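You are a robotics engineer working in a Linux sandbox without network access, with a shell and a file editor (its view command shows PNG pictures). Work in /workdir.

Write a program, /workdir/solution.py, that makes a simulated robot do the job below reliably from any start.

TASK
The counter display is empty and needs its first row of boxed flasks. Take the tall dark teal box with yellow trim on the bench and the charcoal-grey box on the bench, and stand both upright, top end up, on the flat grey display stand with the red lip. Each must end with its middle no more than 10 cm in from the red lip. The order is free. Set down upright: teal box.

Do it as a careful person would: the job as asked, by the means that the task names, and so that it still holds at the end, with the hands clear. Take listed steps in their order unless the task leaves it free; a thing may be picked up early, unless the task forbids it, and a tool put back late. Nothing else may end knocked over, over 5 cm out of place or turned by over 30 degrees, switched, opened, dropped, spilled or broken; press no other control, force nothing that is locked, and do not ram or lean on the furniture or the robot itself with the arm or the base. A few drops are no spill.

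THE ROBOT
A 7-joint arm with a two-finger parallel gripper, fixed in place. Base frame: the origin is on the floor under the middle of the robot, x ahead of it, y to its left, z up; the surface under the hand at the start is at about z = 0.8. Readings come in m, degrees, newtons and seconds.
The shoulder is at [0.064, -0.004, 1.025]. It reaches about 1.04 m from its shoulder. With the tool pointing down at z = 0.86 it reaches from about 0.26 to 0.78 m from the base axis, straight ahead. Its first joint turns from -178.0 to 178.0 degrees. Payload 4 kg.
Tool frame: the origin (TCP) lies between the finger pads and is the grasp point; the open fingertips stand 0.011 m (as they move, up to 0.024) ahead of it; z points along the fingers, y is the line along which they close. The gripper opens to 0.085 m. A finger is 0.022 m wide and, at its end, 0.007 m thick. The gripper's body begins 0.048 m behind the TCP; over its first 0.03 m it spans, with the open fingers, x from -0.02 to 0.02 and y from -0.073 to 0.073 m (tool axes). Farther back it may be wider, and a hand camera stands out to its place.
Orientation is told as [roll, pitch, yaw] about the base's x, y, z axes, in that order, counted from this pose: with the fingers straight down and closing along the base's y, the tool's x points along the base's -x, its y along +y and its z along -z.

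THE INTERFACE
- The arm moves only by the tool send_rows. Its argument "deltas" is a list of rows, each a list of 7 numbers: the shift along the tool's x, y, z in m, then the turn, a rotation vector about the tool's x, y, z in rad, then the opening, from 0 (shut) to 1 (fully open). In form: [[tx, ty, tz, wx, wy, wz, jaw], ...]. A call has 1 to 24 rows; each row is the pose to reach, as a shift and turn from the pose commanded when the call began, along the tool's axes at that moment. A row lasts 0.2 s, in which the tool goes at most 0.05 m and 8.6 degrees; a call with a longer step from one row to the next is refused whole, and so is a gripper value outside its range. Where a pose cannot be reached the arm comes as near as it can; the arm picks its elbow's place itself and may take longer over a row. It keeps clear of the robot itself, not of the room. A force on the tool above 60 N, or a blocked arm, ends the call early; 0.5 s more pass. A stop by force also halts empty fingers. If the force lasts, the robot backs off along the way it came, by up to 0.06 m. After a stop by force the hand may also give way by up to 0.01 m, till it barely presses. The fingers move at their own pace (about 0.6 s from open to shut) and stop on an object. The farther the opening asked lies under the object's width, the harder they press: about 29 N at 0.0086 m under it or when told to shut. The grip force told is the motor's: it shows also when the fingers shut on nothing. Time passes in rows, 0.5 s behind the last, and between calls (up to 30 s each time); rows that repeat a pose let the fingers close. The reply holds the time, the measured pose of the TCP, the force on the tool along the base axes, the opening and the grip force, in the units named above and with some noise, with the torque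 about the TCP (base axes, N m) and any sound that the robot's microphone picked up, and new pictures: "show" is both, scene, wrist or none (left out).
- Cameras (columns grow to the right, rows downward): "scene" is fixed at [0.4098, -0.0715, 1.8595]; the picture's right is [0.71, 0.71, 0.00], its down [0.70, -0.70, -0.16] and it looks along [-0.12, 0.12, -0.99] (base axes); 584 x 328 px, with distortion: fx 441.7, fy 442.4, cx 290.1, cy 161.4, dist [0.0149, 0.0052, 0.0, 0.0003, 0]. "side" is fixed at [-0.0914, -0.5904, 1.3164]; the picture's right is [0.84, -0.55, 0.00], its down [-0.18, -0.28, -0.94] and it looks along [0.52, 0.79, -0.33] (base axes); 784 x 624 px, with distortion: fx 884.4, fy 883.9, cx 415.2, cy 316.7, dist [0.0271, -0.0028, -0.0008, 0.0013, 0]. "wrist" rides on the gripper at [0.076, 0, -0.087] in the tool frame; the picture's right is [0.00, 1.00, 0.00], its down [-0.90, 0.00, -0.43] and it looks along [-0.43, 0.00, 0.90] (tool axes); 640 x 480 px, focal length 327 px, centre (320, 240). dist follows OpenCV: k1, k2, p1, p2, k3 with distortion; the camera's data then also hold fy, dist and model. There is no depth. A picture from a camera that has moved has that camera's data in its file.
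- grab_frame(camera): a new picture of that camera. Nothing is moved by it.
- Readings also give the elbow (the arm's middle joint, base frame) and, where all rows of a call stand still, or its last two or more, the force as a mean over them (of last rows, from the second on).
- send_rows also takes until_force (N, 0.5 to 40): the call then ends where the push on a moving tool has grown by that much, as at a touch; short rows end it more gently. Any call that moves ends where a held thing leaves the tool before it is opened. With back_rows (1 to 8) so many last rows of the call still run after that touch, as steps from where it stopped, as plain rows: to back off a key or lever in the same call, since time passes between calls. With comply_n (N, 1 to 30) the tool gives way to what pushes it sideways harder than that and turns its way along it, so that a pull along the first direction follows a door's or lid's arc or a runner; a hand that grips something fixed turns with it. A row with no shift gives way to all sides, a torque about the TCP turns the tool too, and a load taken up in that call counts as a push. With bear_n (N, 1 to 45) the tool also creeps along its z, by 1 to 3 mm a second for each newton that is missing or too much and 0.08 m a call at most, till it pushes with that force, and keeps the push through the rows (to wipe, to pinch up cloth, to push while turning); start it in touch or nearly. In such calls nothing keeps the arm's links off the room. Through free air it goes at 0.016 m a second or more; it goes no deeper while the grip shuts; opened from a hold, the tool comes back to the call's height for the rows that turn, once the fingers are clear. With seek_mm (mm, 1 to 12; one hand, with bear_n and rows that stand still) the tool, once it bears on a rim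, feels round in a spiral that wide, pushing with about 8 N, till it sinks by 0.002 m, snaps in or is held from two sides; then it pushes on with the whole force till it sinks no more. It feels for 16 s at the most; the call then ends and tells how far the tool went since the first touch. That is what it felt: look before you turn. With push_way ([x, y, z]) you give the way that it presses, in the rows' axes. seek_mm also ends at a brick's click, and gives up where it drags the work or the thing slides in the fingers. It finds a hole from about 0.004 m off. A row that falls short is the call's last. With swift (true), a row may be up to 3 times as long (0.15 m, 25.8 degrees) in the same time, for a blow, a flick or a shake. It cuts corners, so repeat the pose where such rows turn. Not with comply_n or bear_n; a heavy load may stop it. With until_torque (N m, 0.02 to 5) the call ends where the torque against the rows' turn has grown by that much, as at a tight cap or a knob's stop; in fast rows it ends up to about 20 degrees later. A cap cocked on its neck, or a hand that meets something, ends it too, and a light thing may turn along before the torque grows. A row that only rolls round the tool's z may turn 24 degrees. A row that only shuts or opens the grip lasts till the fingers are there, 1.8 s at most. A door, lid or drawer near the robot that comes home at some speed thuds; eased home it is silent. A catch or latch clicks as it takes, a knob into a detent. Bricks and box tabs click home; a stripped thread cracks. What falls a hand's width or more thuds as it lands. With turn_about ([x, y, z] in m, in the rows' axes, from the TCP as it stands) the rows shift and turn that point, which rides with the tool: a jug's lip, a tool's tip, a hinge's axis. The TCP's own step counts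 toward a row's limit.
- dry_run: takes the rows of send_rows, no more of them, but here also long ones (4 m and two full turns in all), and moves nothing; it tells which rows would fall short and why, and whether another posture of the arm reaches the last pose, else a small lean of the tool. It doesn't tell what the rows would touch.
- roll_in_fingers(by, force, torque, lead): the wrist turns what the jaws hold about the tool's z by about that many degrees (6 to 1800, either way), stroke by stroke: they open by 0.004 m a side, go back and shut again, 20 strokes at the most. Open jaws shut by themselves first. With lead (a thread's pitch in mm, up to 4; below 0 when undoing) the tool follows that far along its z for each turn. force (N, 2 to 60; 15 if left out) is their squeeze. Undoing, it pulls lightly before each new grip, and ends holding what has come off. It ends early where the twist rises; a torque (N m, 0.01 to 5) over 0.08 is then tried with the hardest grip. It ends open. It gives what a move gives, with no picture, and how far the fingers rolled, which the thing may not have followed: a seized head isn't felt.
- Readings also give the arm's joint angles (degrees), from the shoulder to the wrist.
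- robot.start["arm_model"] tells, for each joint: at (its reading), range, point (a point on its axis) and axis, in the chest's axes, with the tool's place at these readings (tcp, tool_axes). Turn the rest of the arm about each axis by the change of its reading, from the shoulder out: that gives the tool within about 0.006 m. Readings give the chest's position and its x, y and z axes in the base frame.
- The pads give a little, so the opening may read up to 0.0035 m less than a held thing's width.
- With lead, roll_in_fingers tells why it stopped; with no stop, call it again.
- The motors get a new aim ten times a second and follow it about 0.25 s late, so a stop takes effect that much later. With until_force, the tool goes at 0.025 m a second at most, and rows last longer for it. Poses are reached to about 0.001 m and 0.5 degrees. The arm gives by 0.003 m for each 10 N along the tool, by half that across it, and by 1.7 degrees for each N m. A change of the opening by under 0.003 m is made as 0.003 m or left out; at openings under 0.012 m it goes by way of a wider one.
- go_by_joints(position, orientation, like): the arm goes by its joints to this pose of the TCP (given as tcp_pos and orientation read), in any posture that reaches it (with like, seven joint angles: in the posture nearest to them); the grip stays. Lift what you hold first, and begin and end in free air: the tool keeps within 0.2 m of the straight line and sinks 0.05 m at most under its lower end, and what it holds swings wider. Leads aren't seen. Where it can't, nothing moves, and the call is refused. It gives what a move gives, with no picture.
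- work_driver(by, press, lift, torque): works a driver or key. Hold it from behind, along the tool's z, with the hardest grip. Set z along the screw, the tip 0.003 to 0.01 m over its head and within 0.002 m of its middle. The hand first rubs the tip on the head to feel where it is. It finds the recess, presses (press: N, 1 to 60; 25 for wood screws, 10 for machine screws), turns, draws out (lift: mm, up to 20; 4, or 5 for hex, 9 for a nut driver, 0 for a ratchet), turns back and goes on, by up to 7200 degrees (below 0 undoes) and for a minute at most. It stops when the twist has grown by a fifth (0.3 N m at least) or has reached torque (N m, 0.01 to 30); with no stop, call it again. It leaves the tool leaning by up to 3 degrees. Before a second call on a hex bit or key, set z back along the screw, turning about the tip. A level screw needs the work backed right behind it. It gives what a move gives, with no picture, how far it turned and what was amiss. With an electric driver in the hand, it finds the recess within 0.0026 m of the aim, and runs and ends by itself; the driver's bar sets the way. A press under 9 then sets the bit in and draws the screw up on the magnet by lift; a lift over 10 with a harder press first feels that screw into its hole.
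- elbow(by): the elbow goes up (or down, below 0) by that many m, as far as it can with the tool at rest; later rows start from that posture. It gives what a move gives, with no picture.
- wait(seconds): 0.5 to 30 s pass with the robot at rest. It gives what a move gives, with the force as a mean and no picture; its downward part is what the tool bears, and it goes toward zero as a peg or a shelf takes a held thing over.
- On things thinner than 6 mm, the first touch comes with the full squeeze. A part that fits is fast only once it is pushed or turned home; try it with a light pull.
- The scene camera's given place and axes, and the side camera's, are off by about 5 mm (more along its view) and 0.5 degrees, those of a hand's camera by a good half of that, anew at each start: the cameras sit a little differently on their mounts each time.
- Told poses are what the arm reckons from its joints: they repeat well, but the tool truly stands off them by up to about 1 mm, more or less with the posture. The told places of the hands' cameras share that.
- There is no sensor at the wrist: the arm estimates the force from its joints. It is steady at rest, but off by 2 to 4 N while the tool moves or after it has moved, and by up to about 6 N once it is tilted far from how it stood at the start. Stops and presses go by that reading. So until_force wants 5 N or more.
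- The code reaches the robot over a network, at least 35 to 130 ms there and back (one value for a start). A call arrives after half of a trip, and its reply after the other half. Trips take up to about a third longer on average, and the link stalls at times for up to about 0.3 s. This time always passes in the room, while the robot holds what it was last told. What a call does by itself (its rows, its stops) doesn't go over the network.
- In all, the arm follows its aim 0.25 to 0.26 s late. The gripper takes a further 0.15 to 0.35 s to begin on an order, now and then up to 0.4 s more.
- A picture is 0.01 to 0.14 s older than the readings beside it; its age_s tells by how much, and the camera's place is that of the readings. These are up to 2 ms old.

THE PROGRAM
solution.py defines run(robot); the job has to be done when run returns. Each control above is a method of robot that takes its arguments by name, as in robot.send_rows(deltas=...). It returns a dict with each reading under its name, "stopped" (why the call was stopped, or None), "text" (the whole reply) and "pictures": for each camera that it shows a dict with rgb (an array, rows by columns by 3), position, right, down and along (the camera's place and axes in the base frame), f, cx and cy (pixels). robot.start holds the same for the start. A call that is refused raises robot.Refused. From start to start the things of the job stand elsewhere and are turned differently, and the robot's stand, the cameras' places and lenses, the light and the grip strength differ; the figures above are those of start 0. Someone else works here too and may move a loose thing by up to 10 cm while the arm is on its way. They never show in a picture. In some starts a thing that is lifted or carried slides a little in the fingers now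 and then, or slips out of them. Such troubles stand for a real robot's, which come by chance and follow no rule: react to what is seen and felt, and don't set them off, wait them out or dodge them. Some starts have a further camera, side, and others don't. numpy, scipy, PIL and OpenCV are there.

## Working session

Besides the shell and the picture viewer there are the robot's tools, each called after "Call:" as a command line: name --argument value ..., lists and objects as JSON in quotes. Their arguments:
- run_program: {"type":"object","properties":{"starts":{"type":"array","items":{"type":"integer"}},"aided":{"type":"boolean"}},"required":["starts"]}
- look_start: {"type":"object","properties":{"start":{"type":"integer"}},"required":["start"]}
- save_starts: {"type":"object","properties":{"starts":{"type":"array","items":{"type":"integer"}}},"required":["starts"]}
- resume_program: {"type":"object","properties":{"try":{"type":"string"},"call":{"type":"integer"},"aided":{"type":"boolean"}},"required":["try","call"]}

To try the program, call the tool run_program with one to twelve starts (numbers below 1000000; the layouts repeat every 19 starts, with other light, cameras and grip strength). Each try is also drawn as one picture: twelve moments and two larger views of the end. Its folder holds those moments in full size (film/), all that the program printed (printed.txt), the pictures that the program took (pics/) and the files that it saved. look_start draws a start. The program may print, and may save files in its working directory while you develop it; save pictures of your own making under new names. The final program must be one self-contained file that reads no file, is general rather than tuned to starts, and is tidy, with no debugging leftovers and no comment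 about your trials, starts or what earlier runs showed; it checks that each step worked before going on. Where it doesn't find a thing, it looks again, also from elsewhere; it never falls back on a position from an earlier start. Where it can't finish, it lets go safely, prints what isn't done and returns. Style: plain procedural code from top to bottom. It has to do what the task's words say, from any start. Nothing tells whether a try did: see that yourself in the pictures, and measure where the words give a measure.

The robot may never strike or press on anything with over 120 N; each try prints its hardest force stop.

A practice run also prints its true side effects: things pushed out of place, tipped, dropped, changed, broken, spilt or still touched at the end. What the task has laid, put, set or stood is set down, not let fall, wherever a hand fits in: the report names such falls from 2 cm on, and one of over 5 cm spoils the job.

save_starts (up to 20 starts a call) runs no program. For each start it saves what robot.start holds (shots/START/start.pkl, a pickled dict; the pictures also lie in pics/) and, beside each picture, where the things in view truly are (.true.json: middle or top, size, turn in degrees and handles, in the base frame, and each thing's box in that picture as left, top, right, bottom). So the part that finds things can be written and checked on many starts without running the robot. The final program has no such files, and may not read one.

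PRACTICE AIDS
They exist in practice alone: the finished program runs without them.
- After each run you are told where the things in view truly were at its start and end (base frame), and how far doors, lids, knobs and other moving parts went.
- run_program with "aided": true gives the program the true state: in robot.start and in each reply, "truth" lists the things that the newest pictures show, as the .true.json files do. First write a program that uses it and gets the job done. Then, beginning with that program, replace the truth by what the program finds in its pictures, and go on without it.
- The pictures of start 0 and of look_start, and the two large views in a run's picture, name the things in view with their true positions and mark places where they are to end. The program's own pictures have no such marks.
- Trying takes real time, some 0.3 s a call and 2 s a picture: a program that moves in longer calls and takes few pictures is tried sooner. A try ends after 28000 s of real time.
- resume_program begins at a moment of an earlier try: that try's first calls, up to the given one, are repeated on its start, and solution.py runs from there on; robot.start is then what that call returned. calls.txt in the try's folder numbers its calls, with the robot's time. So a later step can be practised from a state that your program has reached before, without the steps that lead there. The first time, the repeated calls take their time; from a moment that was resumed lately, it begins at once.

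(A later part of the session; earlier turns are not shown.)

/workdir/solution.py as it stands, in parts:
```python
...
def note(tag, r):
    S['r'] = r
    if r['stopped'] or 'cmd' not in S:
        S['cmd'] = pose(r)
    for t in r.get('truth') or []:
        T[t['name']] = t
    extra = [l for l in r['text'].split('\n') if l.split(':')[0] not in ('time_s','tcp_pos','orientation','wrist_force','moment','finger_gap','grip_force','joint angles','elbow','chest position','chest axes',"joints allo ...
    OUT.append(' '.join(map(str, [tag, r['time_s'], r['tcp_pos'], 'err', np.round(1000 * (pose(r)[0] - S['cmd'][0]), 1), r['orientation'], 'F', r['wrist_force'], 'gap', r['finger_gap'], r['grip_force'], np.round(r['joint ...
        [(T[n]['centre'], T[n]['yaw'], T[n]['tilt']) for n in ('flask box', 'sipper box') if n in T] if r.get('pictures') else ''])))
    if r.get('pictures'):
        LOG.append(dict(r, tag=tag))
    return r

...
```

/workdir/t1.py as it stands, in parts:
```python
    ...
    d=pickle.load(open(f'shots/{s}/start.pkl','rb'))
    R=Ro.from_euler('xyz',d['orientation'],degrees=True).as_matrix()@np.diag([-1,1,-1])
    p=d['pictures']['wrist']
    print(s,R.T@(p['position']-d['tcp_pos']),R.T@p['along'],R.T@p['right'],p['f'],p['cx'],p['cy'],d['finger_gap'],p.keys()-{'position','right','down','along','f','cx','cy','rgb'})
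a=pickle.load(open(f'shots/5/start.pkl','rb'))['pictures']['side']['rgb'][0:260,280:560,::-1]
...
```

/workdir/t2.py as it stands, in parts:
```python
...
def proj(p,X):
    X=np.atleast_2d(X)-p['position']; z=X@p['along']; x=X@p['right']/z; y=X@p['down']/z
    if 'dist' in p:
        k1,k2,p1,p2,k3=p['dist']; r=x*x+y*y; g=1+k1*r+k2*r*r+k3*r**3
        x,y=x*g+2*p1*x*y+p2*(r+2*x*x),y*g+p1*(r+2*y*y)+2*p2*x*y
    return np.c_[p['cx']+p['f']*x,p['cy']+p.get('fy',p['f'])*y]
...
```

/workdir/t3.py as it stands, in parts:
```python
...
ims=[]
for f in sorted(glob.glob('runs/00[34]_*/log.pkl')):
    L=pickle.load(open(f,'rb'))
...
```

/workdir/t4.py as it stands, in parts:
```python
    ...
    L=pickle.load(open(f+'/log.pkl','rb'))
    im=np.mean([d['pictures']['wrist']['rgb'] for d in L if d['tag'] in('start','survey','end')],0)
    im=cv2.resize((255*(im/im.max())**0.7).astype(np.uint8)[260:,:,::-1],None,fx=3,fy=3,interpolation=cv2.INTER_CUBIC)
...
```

View /workdir/v/a.png

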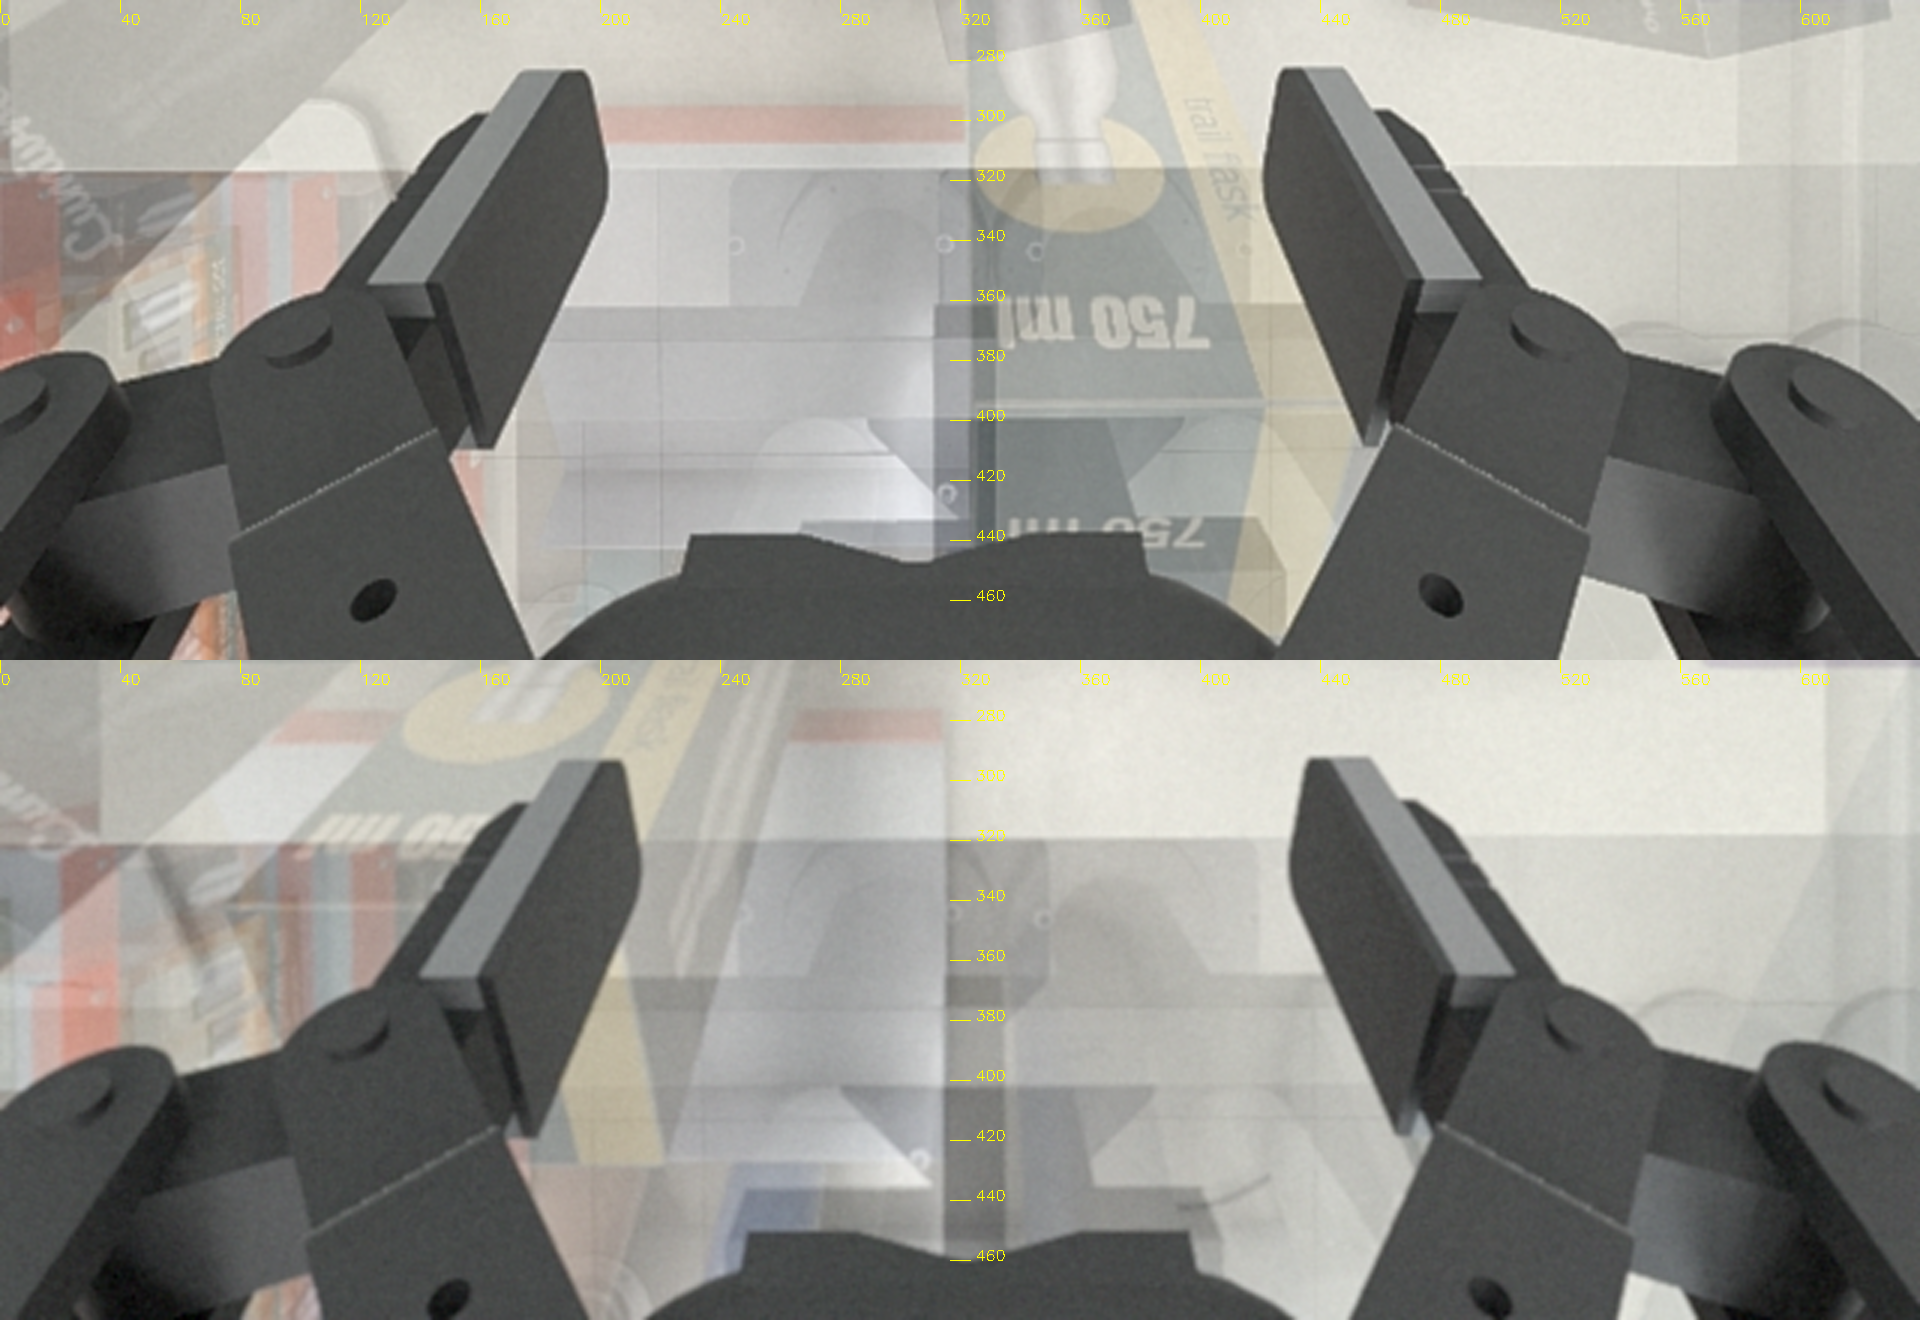

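```bash
cd /workdir; cat > see.py <<'E'
import itertools

import cv2
import numpy as np
from scipy.spatial.transform import Rotation

# Sizes of the things (m).
TEAL, GREY = 'teal box', 'grey box'
SIZE = {TEAL: np.array([0.080, 0.080, 0.306]), GREY: np.array([0.075, 0.075, 0.260])}
BENCH_Z = 0.8
STAND_WIDTH, STAND_DEPTH = 0.400, 0.276
DECK_HEIGHT, LIP_HEIGHT = 0.0215, 0.034

# The hand.
FULL_GAP = 0.085
PAD_SIZE = np.array([0.022, 0.007, 0.0375])
PAD_TIP = 0.011
# What the left half of the open hand hides in the wrist picture (pixels from its middle).
HAND_OUTLINE = np.array([[-400, 130], [-270, 135], [-232, 128], [-200, 105], [-166, 54], [-144, 44], [-110, 44],
                         [-103, 95], [-135, 175], [-120, 215], [-84, 198], [40, 198], [40, 300], [-400, 300]])

UP = np.array([0.0, 0.0, 1.0])
known = {'mount': np.zeros(3), 'bench': BENCH_Z}


def turn(axis, degrees):
    """Rotation matrix, or a stack of them, about one base axis."""
    return Rotation.from_rotvec(np.multiply.outer(np.radians(degrees), np.eye(3)['xyz'.index(axis)])).as_matrix()


def grid(*ranges):
    return np.stack(np.meshgrid(*ranges, indexing='ij'), -1).reshape(-1, len(ranges))


def span(limit, step):
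    return np.arange(-round(limit / step), round(limit / step) + 1) * step


def tool_pose(reply):
    axes = Rotation.from_euler('xyz', reply['orientation'], degrees=True).as_matrix() @ np.diag([-1.0, 1.0, -1.0])
    return axes, np.array(reply['tcp_pos'], float)


def balance(rgb):
    """Scales the colours so that the bench comes out as 1 and the black hand as neutral."""
    img = cv2.GaussianBlur(rgb.astype(np.float32), (0, 0), 0.8) + 1
    pixels = img[::4, ::4].reshape(-1, 3)
    level = pixels.sum(1)
    dark, low, high = np.percentile(level, [12, 60, 90])
    white = np.median(pixels[(level >= low) & (level <= high)], 0)
    black = np.log(np.median(pixels[level <= dark], 0) / white)
    return ((img / white) ** np.clip(black.mean() / np.minimum(black, -0.1), 0.7, 1.4)).astype(np.float32)


def make_view(reply):
    picture = reply['pictures']['wrist']
    axes, _ = tool_pose(reply)
    view = {'img': balance(picture['rgb']), 'f': picture['f'], 'middle': np.array([picture['cx'], picture['cy']]) - 0.5,
            'rot': np.array([picture['right'], picture['down'], picture['along']], float),
            'pos': np.array(picture['position']) + axes @ known['mount']}
    free = np.zeros(view['img'].shape[:2], np.uint8)
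    free[4:-4, 4:-4] = 1
    scale = view['f'] / 0.11
    shift = view['middle'] - scale * (view['rot'] @ axes @ known['mount'])[:2]
    for side in (1, -1):
        outline = (HAND_OUTLINE + [scale * (FULL_GAP - reply['finger_gap']) / 2, 0]) * [side, 1]
        cv2.fillPoly(free, [np.int32(outline + shift)], 0)
    view['free'] = free
    return view


def project(view, points):
    local = (points - view['pos']) @ view['rot'].T
    return view['middle'] + view['f'] * local[..., :2] / np.maximum(local[..., 2:], 0.01)


def pick(image, pixels):
    """The image's values at the nearest pixels."""
    columns = np.clip(pixels[..., 0] + 0.5, 0, image.shape[1] - 1).astype(np.int32)
    rows = np.clip(pixels[..., 1] + 0.5, 0, image.shape[0] - 1).astype(np.int32)
    return image[rows, columns]


def block_edges(size, spacing):
    """Points along a block's edges, each as [place, normal of one face, normal of the other]."""
    eye, rows = np.eye(3), []
    for along, one, two in itertools.product(range(3), (-1, 1), (-1, 1)):
        first, second = one * eye[along - 1], two * eye[along - 2]
        count = max(3, round(size[along] / spacing))
        for share in (np.arange(count) + 0.5) / count - 0.5:
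            rows.append([(first / 2 + second / 2 + share * eye[along]) * size, first, second])
    return np.array(rows)


def outline_weights(view, edges, rots, places):
    """For each pose and edge point: 0 off the outline, else how squarely the edge is seen."""
    eye = np.einsum('hij,hi->hj', rots, view['pos'] - places)
    one = eye @ edges[:, 1].T - (edges[:, 0] * edges[:, 1]).sum(1)
    two = eye @ edges[:, 2].T - (edges[:, 0] * edges[:, 2]).sum(1)
    distance = np.linalg.norm(eye[:, None] - edges[:, 0], axis=2)
    return (one * two < 0) * np.hypot(one, two) / distance


def contrast(views, edges, rots, places, margin):
    """For each pose: how well the outline parts a darker inside from its surroundings (up to 1)."""
    total, count = np.zeros(len(places)), np.full(len(places), 0.08 * len(edges))
    out = margin * (edges[:, 1] + edges[:, 2])
    for view, start in itertools.product(views, range(0, len(places), 4000)):
        part = slice(start, start + 4000)
        weight = outline_weights(view, edges, rots[part], places[part])
        inner, outer = (project(view, points @ rots[part].transpose(0, 2, 1) + places[part, None])
                        for points in (edges[:, 0] - out, edges[:, 0] + out))
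        weight *= pick(view['free'], inner) * pick(view['free'], outer)
        used = weight > 0
        inner, outer = pick(view['img'], inner[used]), pick(view['img'], outer[used])
        step = np.abs(outer - inner).sum(1) / (0.25 * (outer + inner).sum(1) + 0.1)
        value = np.zeros_like(weight)
        value[used] = np.minimum(step, 1) * np.where(outer.sum(1) > inner.sum(1), 1, 0.4)
        total[part] += (weight * value).sum(1)
        count[part] += weight.sum(1)
    return total / count


def edge_misses(view, edges, rot, place, reach):
    """Looks across the outline for the picture's edges.

    Gives for each point seen: the miss (pixels), its change with the pose, its weight, and the edge's strength.
    """
    weight = outline_weights(view, edges, rot[None], place[None])[0]
    pixels = project(view, edges[:, 0] @ rot.T + place)
    used = (weight > 0.15) & (pick(view['free'], pixels) > 0)
    if not used.any():
        return np.zeros((0, 9))
    edges, weight, pixels = edges[used], weight[used], pixels[used]

    def flow(way):
        return (project(view, (edges[:, 0] + 1e-5 * way) @ rot.T + place) - pixels) / 1e-5

    along = flow(np.cross(edges[:, 1], edges[:, 2]))
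    along /= np.linalg.norm(along, axis=1, keepdims=True)
    across = along[:, ::-1] * [1, -1]
    offsets = span(reach + 1.5, 0.5)
    probes = np.float32(pixels[:, None] + offsets[:, None] * across[:, None])
    profile = np.mean([cv2.remap(view['img'], probes + np.float32(k * along[:, None]), None, cv2.INTER_LINEAR,
                                 borderMode=cv2.BORDER_REPLICATE) for k in (-2, -1, 0, 1, 2)], 0)
    slope = np.abs(profile[:, 4:] - profile[:, :-4]).mean(2)
    offsets, rows = offsets[2:-2], np.arange(len(edges))
    peak = (slope * (1 - 0.4 * (offsets / reach) ** 2))[:, 1:-1].argmax(1) + 1
    before, top, after = (slope[rows, peak + k] for k in (-1, 0, 1))
    miss = offsets[peak] + np.clip(0.25 * (after - before) / np.maximum(2 * top - before - after, 1e-6), -0.5, 0.5)
    strength = np.clip((top / (profile.mean((1, 2)) + 0.1) - 0.04) / 0.12, 0, 1)
    ways = list(np.eye(3)) + [np.cross(axis, edges[:, 0]) for axis in np.eye(3)]
    return np.column_stack([miss] + [(flow(way) * across).sum(1) for way in ways] + [weight, strength])


def fit(views, edges, rot, place, slack, reaches=(6, 4, 3, 2, 2)):
    """Fits a pose to the pictures' edges; slack is its freedom along (m) and about (degrees) its own axes.

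    Gives the pose and the share of its outline that lies on edges.
    """
    slack = np.maximum(np.r_[slack[:3], np.radians(slack[3:])], 1e-6)
    moved = np.zeros(6)
    for reach in reaches:
        rows = np.vstack([edge_misses(view, edges, rot, place, reach) for view in views])
        miss, change, weight = rows[:, 0], rows[:, 1:7], rows[:, 7] * rows[:, 8]
        step = np.zeros(6)
        for _ in range(6):
            trust = weight / (1 + ((miss - change @ step) / (0.3 * reach)) ** 2) ** 2
            step = np.linalg.solve(change.T @ (change * trust[:, None]) + np.diag(slack ** -2),
                                   change.T @ (trust * miss) - moved / slack ** 2)
        moved += step
        rot, place = rot @ Rotation.from_rotvec(step[3:]).as_matrix(), place + rot @ step[:3]
    rows = np.vstack([edge_misses(view, edges, rot, place, 4) for view in views])
    share = (rows[:, 7] * rows[:, 8] * (np.abs(rows[:, 0]) < 1.5)).sum() / (rows[:, 7].sum() + 0.02 * len(edges))
    return rot, place, share


def calibrate(replies):
    """Finds how far the wrist camera sits off its told place, from the pads of the open fingers."""
    known['mount'] = np.zeros(3)
    views = [make_view(reply) for reply in replies]
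    view = dict(views[-1], img=np.mean([view['img'] for view in views], 0), free=np.ones_like(views[0]['free']))
    axes, tcp = tool_pose(replies[-1])
    pads = []
    for side in (-1, 1):
        pad = block_edges(PAD_SIZE, 0.001)
        outward = pad[:, 1] + pad[:, 2]
        inner = (outward[:, 1] == -side) & (outward[:, 2] >= 0)
        clear = (np.abs(pad[:, 0]) < PAD_SIZE / 2 - [0.003, 0.001, 0.003]).any(1)
        pad = pad[clear & (inner | (outward[:, 0] + outward[:, 2] == 2))]
        pad[:, 0] += [0, side * (replies[-1]['finger_gap'] + PAD_SIZE[1]) / 2, PAD_TIP - PAD_SIZE[2] / 2]
        pads.append(pad)
    pads = np.vstack(pads)
    places = tcp + grid(*[span(0.012, 0.001)] * 3) @ axes.T
    score = contrast([view], pads[::3], np.broadcast_to(axes, (len(places), 3, 3)), places, 0.001)
    _, place, share = fit([view], pads, axes, places[score.argmax()], [0.01, 0.01, 0.01, 0, 0, 0])
    known['mount'] = axes.T @ (tcp - place)
    return share
E
cat > t5.py <<'E'
import pickle,glob,time
from see import *
np.set_printoptions(precision=2,suppress=True)
E=[]
for f in sorted(glob.glob('runs/00[34]_*/log.pkl')):
    L=pickle.load(open(f,'rb'))
    t0=time.time()
    sh=calibrate([d for d in L if d['tag'] in('survey',)])
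    out=[]
    for name,tn in((TEAL,'flask box'),(GREY,'sipper box')):
        for d in L:
            T={t['name']:t for t in d['truth']}
            if d['tag']=='near' and tn in T and np.hypot(*np.subtract(T[tn]['centre'],d['tcp_pos'])[:2])<0.02:
                v=make_view(d); c=np.array(T[tn]['centre']); yaw=(T[tn]['yaw']+45)%90-45
                R=turn('z',yaw)
                r,p,s=fit([v],block_edges(SIZE[name],0.003),R,c,[.01,.01,.01,0,0,3],(8,6,4,3,2,2))
                e=1000*R.T@(p-c); out+=[e,round(np.degrees(np.arctan2(r[1,0],r[0,0]))-yaw,2),round(s,2)]; E.append(e)
                break
    print(f[5:-8],round(sh,2),known['mount']*1000,*out,round(time.time()-t0,2))
print(np.mean(E,0),np.std(E,0))
E
python3 t5.py
```

```text
003_start0 0.86 [1.65 3.6  4.7 ] [-1.49  0.02  0.76] -0.29 0.77 [-1.4  -0.51 -1.88] -0.27 0.55 0.37
003_start1 0.86 [-1.98  5.01  5.61] [-0.94  0.42  1.19] 0.07 0.83 [-0.37  0.09 -1.45] -0.14 0.83 0.31
003_start10 0.68 [ 0.09 -1.98  6.75] [ 0.19  0.18 -2.61] -0.05 0.82 [ 1.16  0.12 -4.74] -0.15 0.84 0.32
003_start11 0.86 [-1.53  0.16  4.66] [-0.87 -0.21  1.09] -0.05 0.81 [-0.91 -0.48 -0.31] -0.15 0.87 0.31
003_start12 0.86 [-2.7   0.61  2.21] [-2.03 -0.51 -0.83] 0.05 0.81 [-1.14  0.34 -3.86] -0.07 0.83 0.31
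003_start3 0.85 [-1.75  2.38 -4.07] [-1.06  0.6   0.44] 0.32 0.82 [-0.45 -0.1  -1.93] 0.65 0.86 0.32
003_start4 0.86 [-2.23  2.41  2.17] [-2.37  0.4   0.46] 0.09 0.75 [-0.83 -1.07 -1.59] 0.0 0.75 0.32
003_start5 0.67 [-1.62 -1.32  4.79] [ 0.36  0.45 -1.82] 0.14 0.8 0.29
003_start6 0.86 [-3.2   1.63  0.9 ] [-0.57 -0.32  0.2 ] 0.0 0.79 [-0.26 -0.57 -2.08] -0.46 0.83 0.31
003_start7 0.65 [-4.59  3.06  7.72] [-0.61 -0.31 -5.05] 0.27 0.82 [ 0.83 -0.12 -6.55] -0.03 0.88 0.31
003_start8 0.85 [ 2.74 -3.21 -5.1 ] [-1.82  0.22  2.05] 0.16 0.84 [-1.23  0.58  0.05] 0.16 0.82 0.32
003_start9 0.86 [-1.3  -1.12 -1.37] [-1.57 -0.13  1.44] 0.06 0.79 [-0.2  -0.37 -1.42] -0.45 0.86 0.32
004_start1 0.86 [-2.04  5.01  5.57] [-0.97 -0.16  1.3 ] -0.03 0.84 [-0.72  0.19 -1.71] -0.04 0.83 0.33
004_start10 0.86 [ 0.08 -1.44  3.66] [-0.98 -0.32  0.25] -0.1 0.84 [-0.53 -0.44 -2.33] -0.24 0.65 0.32
004_start13 0.86 [-0.12  1.38 -1.03] [-0.77  0.28  0.4 ] 0.17 0.79 [-0.62  0.29 -1.33] -0.15 0.64 0.29
004_start14 0.86 [-0.32 -4.57 -2.52] [-1.52 -0.19  0.1 ] -0.16 0.81 [-1.21  0.1  -2.31] 0.34 0.79 0.29
004_start15 0.9 [-0.15  0.51  5.73] [-1.04  0.04  0.6 ] 0.07 0.79 [-1.34 -0.21 -2.49] 0.59 0.68 0.33
004_start16 0.85 [ 2.78 -0.42 -3.33] [-1.14  0.48  0.01] 0.23 0.82 [ 0.12  0.34 -2.33] 0.04 0.69 0.35
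004_start17 0.86 [ 3.13  0.9  -0.92] [-0.63  0.57  0.61] 0.22 0.76 [ 0.07  0.26 -2.  ] -0.09 0.63 0.33
004_start18 0.72 [ 3.26 -0.98 -0.5 ] [-0.91 -0.21 -1.09] -0.49 0.64 [-0.17 -0.79 -2.63] -0.09 0.79 0.34
004_start5 0.86 [-1.69 -1.52  1.97] [-0.76  0.71  0.63] 0.15 0.81 [-0.12  0.42 -1.53] 0.42 0.81 0.34
004_start6 0.86 [-3.15  1.6   0.93] [-0.75 -0.04  0.54] -0.02 0.84 [-0.14 -0.5  -2.29] -0.48 0.85 0.32
004_start9 0.86 [-1.31 -1.38 -1.22] [-1.7   0.21  2.41] 0.04 0.79 [-0.68  0.1  -0.38] -0.42 0.86 0.31
[-0.76 -0.   -0.98] [0.69 0.4  1.87]
```

```bash
cd /workdir; cat > t6.py <<'E'
import pickle,glob,time
import see
from see import *
ims=[]
of=see.fit
def spy(views,edges,rot,place,*a):
    r=of(views,edges,rot,place,*a)
    v=views[0]; k=3
    im=cv2.resize(np.clip(v['img']*200,0,255).astype(np.uint8)[270:440,120:520,::-1],None,fx=k,fy=k,interpolation=cv2.INTER_CUBIC)
    for pl,col in((place,(0,0,255)),(r[1],(0,255,0))):
        w=outline_weights(v,edges,rot[None],pl[None])[0]
        for p in project(v,edges[w>0,0]@rot.T+pl): cv2.circle(im,(int((p[0]-120+.5)*k),int((p[1]-270+.5)*k)),1,col,-1)
    ims.append(im); return r
see.fit=spy
for f in ['003_start10','003_start7','004_start18']:
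    L=pickle.load(open(f'runs/{f}/log.pkl','rb'))
    calibrate([d for d in L if d['tag'] in('survey',)])
cv2.imwrite('v/a.png',np.vstack(ims))
E
python3 t6.py
```

```text
(no output)
```

View /workdir/v/a.png

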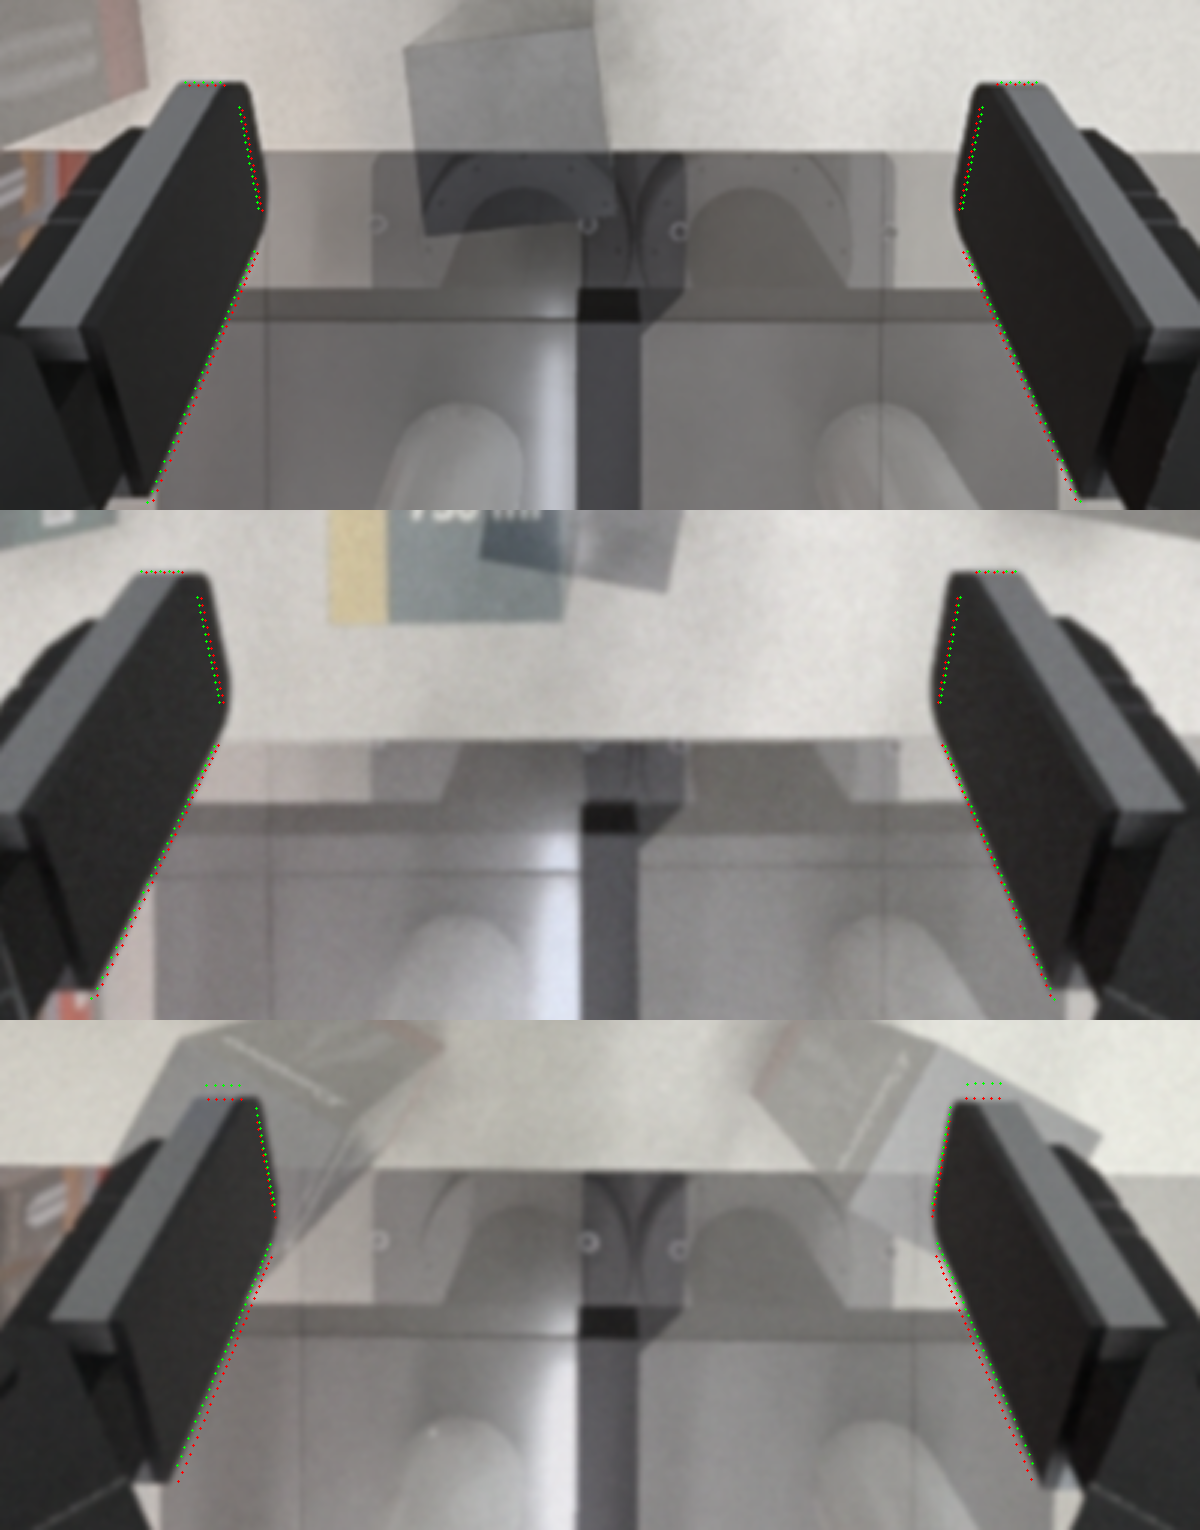

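```bash
cd /workdir && ls && cat see.py && cat t5.py
```

```text
mont.py
pics
runs
see.py
sh.py
shots
solution.py
start0
summ.py
t1.py
t2.py
t3.py
t4.py
t5.py
t6.py
v
wm.py
import itertools

import cv2
import numpy as np
from scipy.spatial.transform import Rotation

# Sizes of the things (m).
TEAL, GREY = 'teal box', 'grey box'
SIZE = {TEAL: np.array([0.080, 0.080, 0.306]), GREY: np.array([0.075, 0.075, 0.260])}
BENCH_Z = 0.8
STAND_WIDTH, STAND_DEPTH = 0.400, 0.276
DECK_HEIGHT, LIP_HEIGHT = 0.0215, 0.034

# The hand.
FULL_GAP = 0.085
PAD_SIZE = np.array([0.022, 0.007, 0.0375])
PAD_TIP = 0.011
# What the left half of the open hand hides in the wrist picture (pixels from its middle).
HAND_OUTLINE = np.array([[-400, 130], [-270, 135], [-232, 128], [-200, 105], [-166, 54], [-144, 44], [-110, 44],
                         [-103, 95], [-135, 175], [-120, 215], [-84, 198], [40, 198], [40, 300], [-400, 300]])

UP = np.array([0.0, 0.0, 1.0])
known = {'mount': np.zeros(3), 'bench': BENCH_Z}


def turn(axis, degrees):
    """Rotation matrix, or a stack of them, about one base axis."""
    return Rotation.from_rotvec(np.multiply.outer(np.radians(degrees), np.eye(3)['xyz'.index(axis)])).as_matrix()


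def grid(*ranges):
    return np.stack(np.meshgrid(*ranges, indexing='ij'), -1).reshape(-1, len(ranges))


def span(limit, step):
    return np.arange(-round(limit / step), round(limit / step) + 1) * step


def tool_pose(reply):
    axes = Rotation.from_euler('xyz', reply['orientation'], degrees=True).as_matrix() @ np.diag([-1.0, 1.0, -1.0])
    return axes, np.array(reply['tcp_pos'], float)


def balance(rgb):
    """Scales the colours so that the bench comes out as 1 and the black hand as neutral."""
    img = cv2.GaussianBlur(rgb.astype(np.float32), (0, 0), 0.8) + 1
    pixels = img[::4, ::4].reshape(-1, 3)
    level = pixels.sum(1)
    dark, low, high = np.percentile(level, [12, 60, 90])
    white = np.median(pixels[(level >= low) & (level <= high)], 0)
    black = np.log(np.median(pixels[level <= dark], 0) / white)
    return ((img / white) ** np.clip(black.mean() / np.minimum(black, -0.1), 0.7, 1.4)).astype(np.float32)


def make_view(reply):
    picture = reply['pictures']['wrist']
    axes, _ = tool_pose(reply)
    view = {'img': balance(picture['rgb']), 'f': picture['f'], 'middle': np.array([picture['cx'], picture['cy']]) - 0.5,
            'rot': np.array([picture['right'], picture['down'], picture['along']], float),
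            'pos': np.array(picture['position']) + axes @ known['mount']}
    free = np.zeros(view['img'].shape[:2], np.uint8)
    free[4:-4, 4:-4] = 1
    scale = view['f'] / 0.11
    shift = view['middle'] - scale * (view['rot'] @ axes @ known['mount'])[:2]
    for side in (1, -1):
        outline = (HAND_OUTLINE + [scale * (FULL_GAP - reply['finger_gap']) / 2, 0]) * [side, 1]
        cv2.fillPoly(free, [np.int32(outline + shift)], 0)
    view['free'] = free
    return view


def project(view, points):
    local = (points - view['pos']) @ view['rot'].T
    return view['middle'] + view['f'] * local[..., :2] / np.maximum(local[..., 2:], 0.01)


def pick(image, pixels):
    """The image's values at the nearest pixels."""
    columns = np.clip(pixels[..., 0] + 0.5, 0, image.shape[1] - 1).astype(np.int32)
    rows = np.clip(pixels[..., 1] + 0.5, 0, image.shape[0] - 1).astype(np.int32)
    return image[rows, columns]


def block_edges(size, spacing):
    """Points along a block's edges, each as [place, normal of one face, normal of the other]."""
    eye, rows = np.eye(3), []
    for along, one, two in itertools.product(range(3), (-1, 1), (-1, 1)):
        first, second = one * eye[along - 1], two * eye[along - 2]
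        count = max(3, round(size[along] / spacing))
        for share in (np.arange(count) + 0.5) / count - 0.5:
            rows.append([(first / 2 + second / 2 + share * eye[along]) * size, first, second])
    return np.array(rows)


def outline_weights(view, edges, rots, places):
    """For each pose and edge point: 0 off the outline, else how squarely the edge is seen."""
    eye = np.einsum('hij,hi->hj', rots, view['pos'] - places)
    one = eye @ edges[:, 1].T - (edges[:, 0] * edges[:, 1]).sum(1)
    two = eye @ edges[:, 2].T - (edges[:, 0] * edges[:, 2]).sum(1)
    distance = np.linalg.norm(eye[:, None] - edges[:, 0], axis=2)
    return (one * two < 0) * np.hypot(one, two) / distance


def contrast(views, edges, rots, places, margin):
    """For each pose: how well the outline parts a darker inside from its surroundings (up to 1)."""
    total, count = np.zeros(len(places)), np.full(len(places), 0.08 * len(edges))
    out = margin * (edges[:, 1] + edges[:, 2])
    for view, start in itertools.product(views, range(0, len(places), 4000)):
        part = slice(start, start + 4000)
        weight = outline_weights(view, edges, rots[part], places[part])
        inner, outer = (project(view, points @ rots[part].transpose(0, 2, 1) + places[part, None])
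                        for points in (edges[:, 0] - out, edges[:, 0] + out))
        weight *= pick(view['free'], inner) * pick(view['free'], outer)
        used = weight > 0
        inner, outer = pick(view['img'], inner[used]), pick(view['img'], outer[used])
        step = np.abs(outer - inner).sum(1) / (0.25 * (outer + inner).sum(1) + 0.1)
        value = np.zeros_like(weight)
        value[used] = np.minimum(step, 1) * np.where(outer.sum(1) > inner.sum(1), 1, 0.4)
        total[part] += (weight * value).sum(1)
        count[part] += weight.sum(1)
    return total / count


def edge_misses(view, edges, rot, place, reach):
    """Looks across the outline for the picture's edges.

    Gives for each point seen: the miss (pixels), its change with the pose, its weight, and the edge's strength.
    """
    weight = outline_weights(view, edges, rot[None], place[None])[0]
    pixels = project(view, edges[:, 0] @ rot.T + place)
    used = (weight > 0.15) & (pick(view['free'], pixels) > 0)
    if not used.any():
        return np.zeros((0, 9))
    edges, weight, pixels = edges[used], weight[used], pixels[used]

    def flow(way):
        return (project(view, (edges[:, 0] + 1e-5 * way) @ rot.T + place) - pixels) / 1e-5

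    along = flow(np.cross(edges[:, 1], edges[:, 2]))
    along /= np.linalg.norm(along, axis=1, keepdims=True)
    across = along[:, ::-1] * [1, -1]
    offsets = span(reach + 1.5, 0.5)
    probes = np.float32(pixels[:, None] + offsets[:, None] * across[:, None])
    profile = np.mean([cv2.remap(view['img'], probes + np.float32(k * along[:, None]), None, cv2.INTER_LINEAR,
                                 borderMode=cv2.BORDER_REPLICATE) for k in (-2, -1, 0, 1, 2)], 0)
    slope = np.abs(profile[:, 4:] - profile[:, :-4]).mean(2)
    offsets, rows = offsets[2:-2], np.arange(len(edges))
    peak = (slope * (1 - 0.4 * (offsets / reach) ** 2))[:, 1:-1].argmax(1) + 1
    before, top, after = (slope[rows, peak + k] for k in (-1, 0, 1))
    miss = offsets[peak] + np.clip(0.25 * (after - before) / np.maximum(2 * top - before - after, 1e-6), -0.5, 0.5)
    strength = np.clip((top / (profile.mean((1, 2)) + 0.1) - 0.04) / 0.12, 0, 1)
    ways = list(np.eye(3)) + [np.cross(axis, edges[:, 0]) for axis in np.eye(3)]
    return np.column_stack([miss] + [(flow(way) * across).sum(1) for way in ways] + [weight, strength])


def fit(views, edges, rot, place, slack, reaches=(6, 4, 3, 2, 2)):
    """Fits a pose to the pictures' edges; slack is its freedom along (m) and about (degrees) its own axes.

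    Gives the pose and the share of its outline that lies on edges.
    """
    slack = np.maximum(np.r_[slack[:3], np.radians(slack[3:])], 1e-6)
    moved = np.zeros(6)
    for reach in reaches:
        rows = np.vstack([edge_misses(view, edges, rot, place, reach) for view in views])
        miss, change, weight = rows[:, 0], rows[:, 1:7], rows[:, 7] * rows[:, 8]
        step = np.zeros(6)
        for _ in range(6):
            trust = weight / (1 + ((miss - change @ step) / (0.3 * reach)) ** 2) ** 2
            step = np.linalg.solve(change.T @ (change * trust[:, None]) + np.diag(slack ** -2),
                                   change.T @ (trust * miss) - moved / slack ** 2)
        moved += step
        rot, place = rot @ Rotation.from_rotvec(step[3:]).as_matrix(), place + rot @ step[:3]
    rows = np.vstack([edge_misses(view, edges, rot, place, 4) for view in views])
    share = (rows[:, 7] * rows[:, 8] * (np.abs(rows[:, 0]) < 1.5)).sum() / (rows[:, 7].sum() + 0.02 * len(edges))
    return rot, place, share


def calibrate(replies):
    """Finds how far the wrist camera sits off its told place, from the pads of the open fingers."""
    known['mount'] = np.zeros(3)
    views = [make_view(reply) for reply in replies]
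    view = dict(views[-1], img=np.mean([view['img'] for view in views], 0), free=np.ones_like(views[0]['free']))
    axes, tcp = tool_pose(replies[-1])
    pads = []
    for side in (-1, 1):
        pad = block_edges(PAD_SIZE, 0.001)
        outward = pad[:, 1] + pad[:, 2]
        inner = (outward[:, 1] == -side) & (outward[:, 2] >= 0)
        clear = (np.abs(pad[:, 0]) < PAD_SIZE / 2 - [0.003, 0.001, 0.003]).any(1)
        pad = pad[clear & (inner | (outward[:, 0] + outward[:, 2] == 2))]
        pad[:, 0] += [0, side * (replies[-1]['finger_gap'] + PAD_SIZE[1]) / 2, PAD_TIP - PAD_SIZE[2] / 2]
        pads.append(pad)
    pads = np.vstack(pads)
    places = tcp + grid(*[span(0.012, 0.001)] * 3) @ axes.T
    score = contrast([view], pads[::3], np.broadcast_to(axes, (len(places), 3, 3)), places, 0.001)
    _, place, share = fit([view], pads, axes, places[score.argmax()], [0.01, 0.01, 0.01, 0, 0, 0])
    known['mount'] = axes.T @ (tcp - place)
    return share
import pickle,glob,time
from see import *
np.set_printoptions(precision=2,suppress=True)
E=[]
for f in sorted(glob.glob('runs/00[34]_*/log.pkl')):
    L=pickle.load(open(f,'rb'))
    t0=time.time()
    sh=calibrate([d for d in L if d['tag'] in('survey',)])
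    out=[]
    for name,tn in((TEAL,'flask box'),(GREY,'sipper box')):
        for d in L:
            T={t['name']:t for t in d['truth']}
            if d['tag']=='near' and tn in T and np.hypot(*np.subtract(T[tn]['centre'],d['tcp_pos'])[:2])<0.02:
                v=make_view(d); c=np.array(T[tn]['centre']); yaw=(T[tn]['yaw']+45)%90-45
                R=turn('z',yaw)
                r,p,s=fit([v],block_edges(SIZE[name],0.003),R,c,[.01,.01,.01,0,0,3],(8,6,4,3,2,2))
                e=1000*R.T@(p-c); out+=[e,round(np.degrees(np.arctan2(r[1,0],r[0,0]))-yaw,2),round(s,2)]; E.append(e)
                break
    print(f[5:-8],round(sh,2),known['mount']*1000,*out,round(time.time()-t0,2))
print(np.mean(E,0),np.std(E,0))
```

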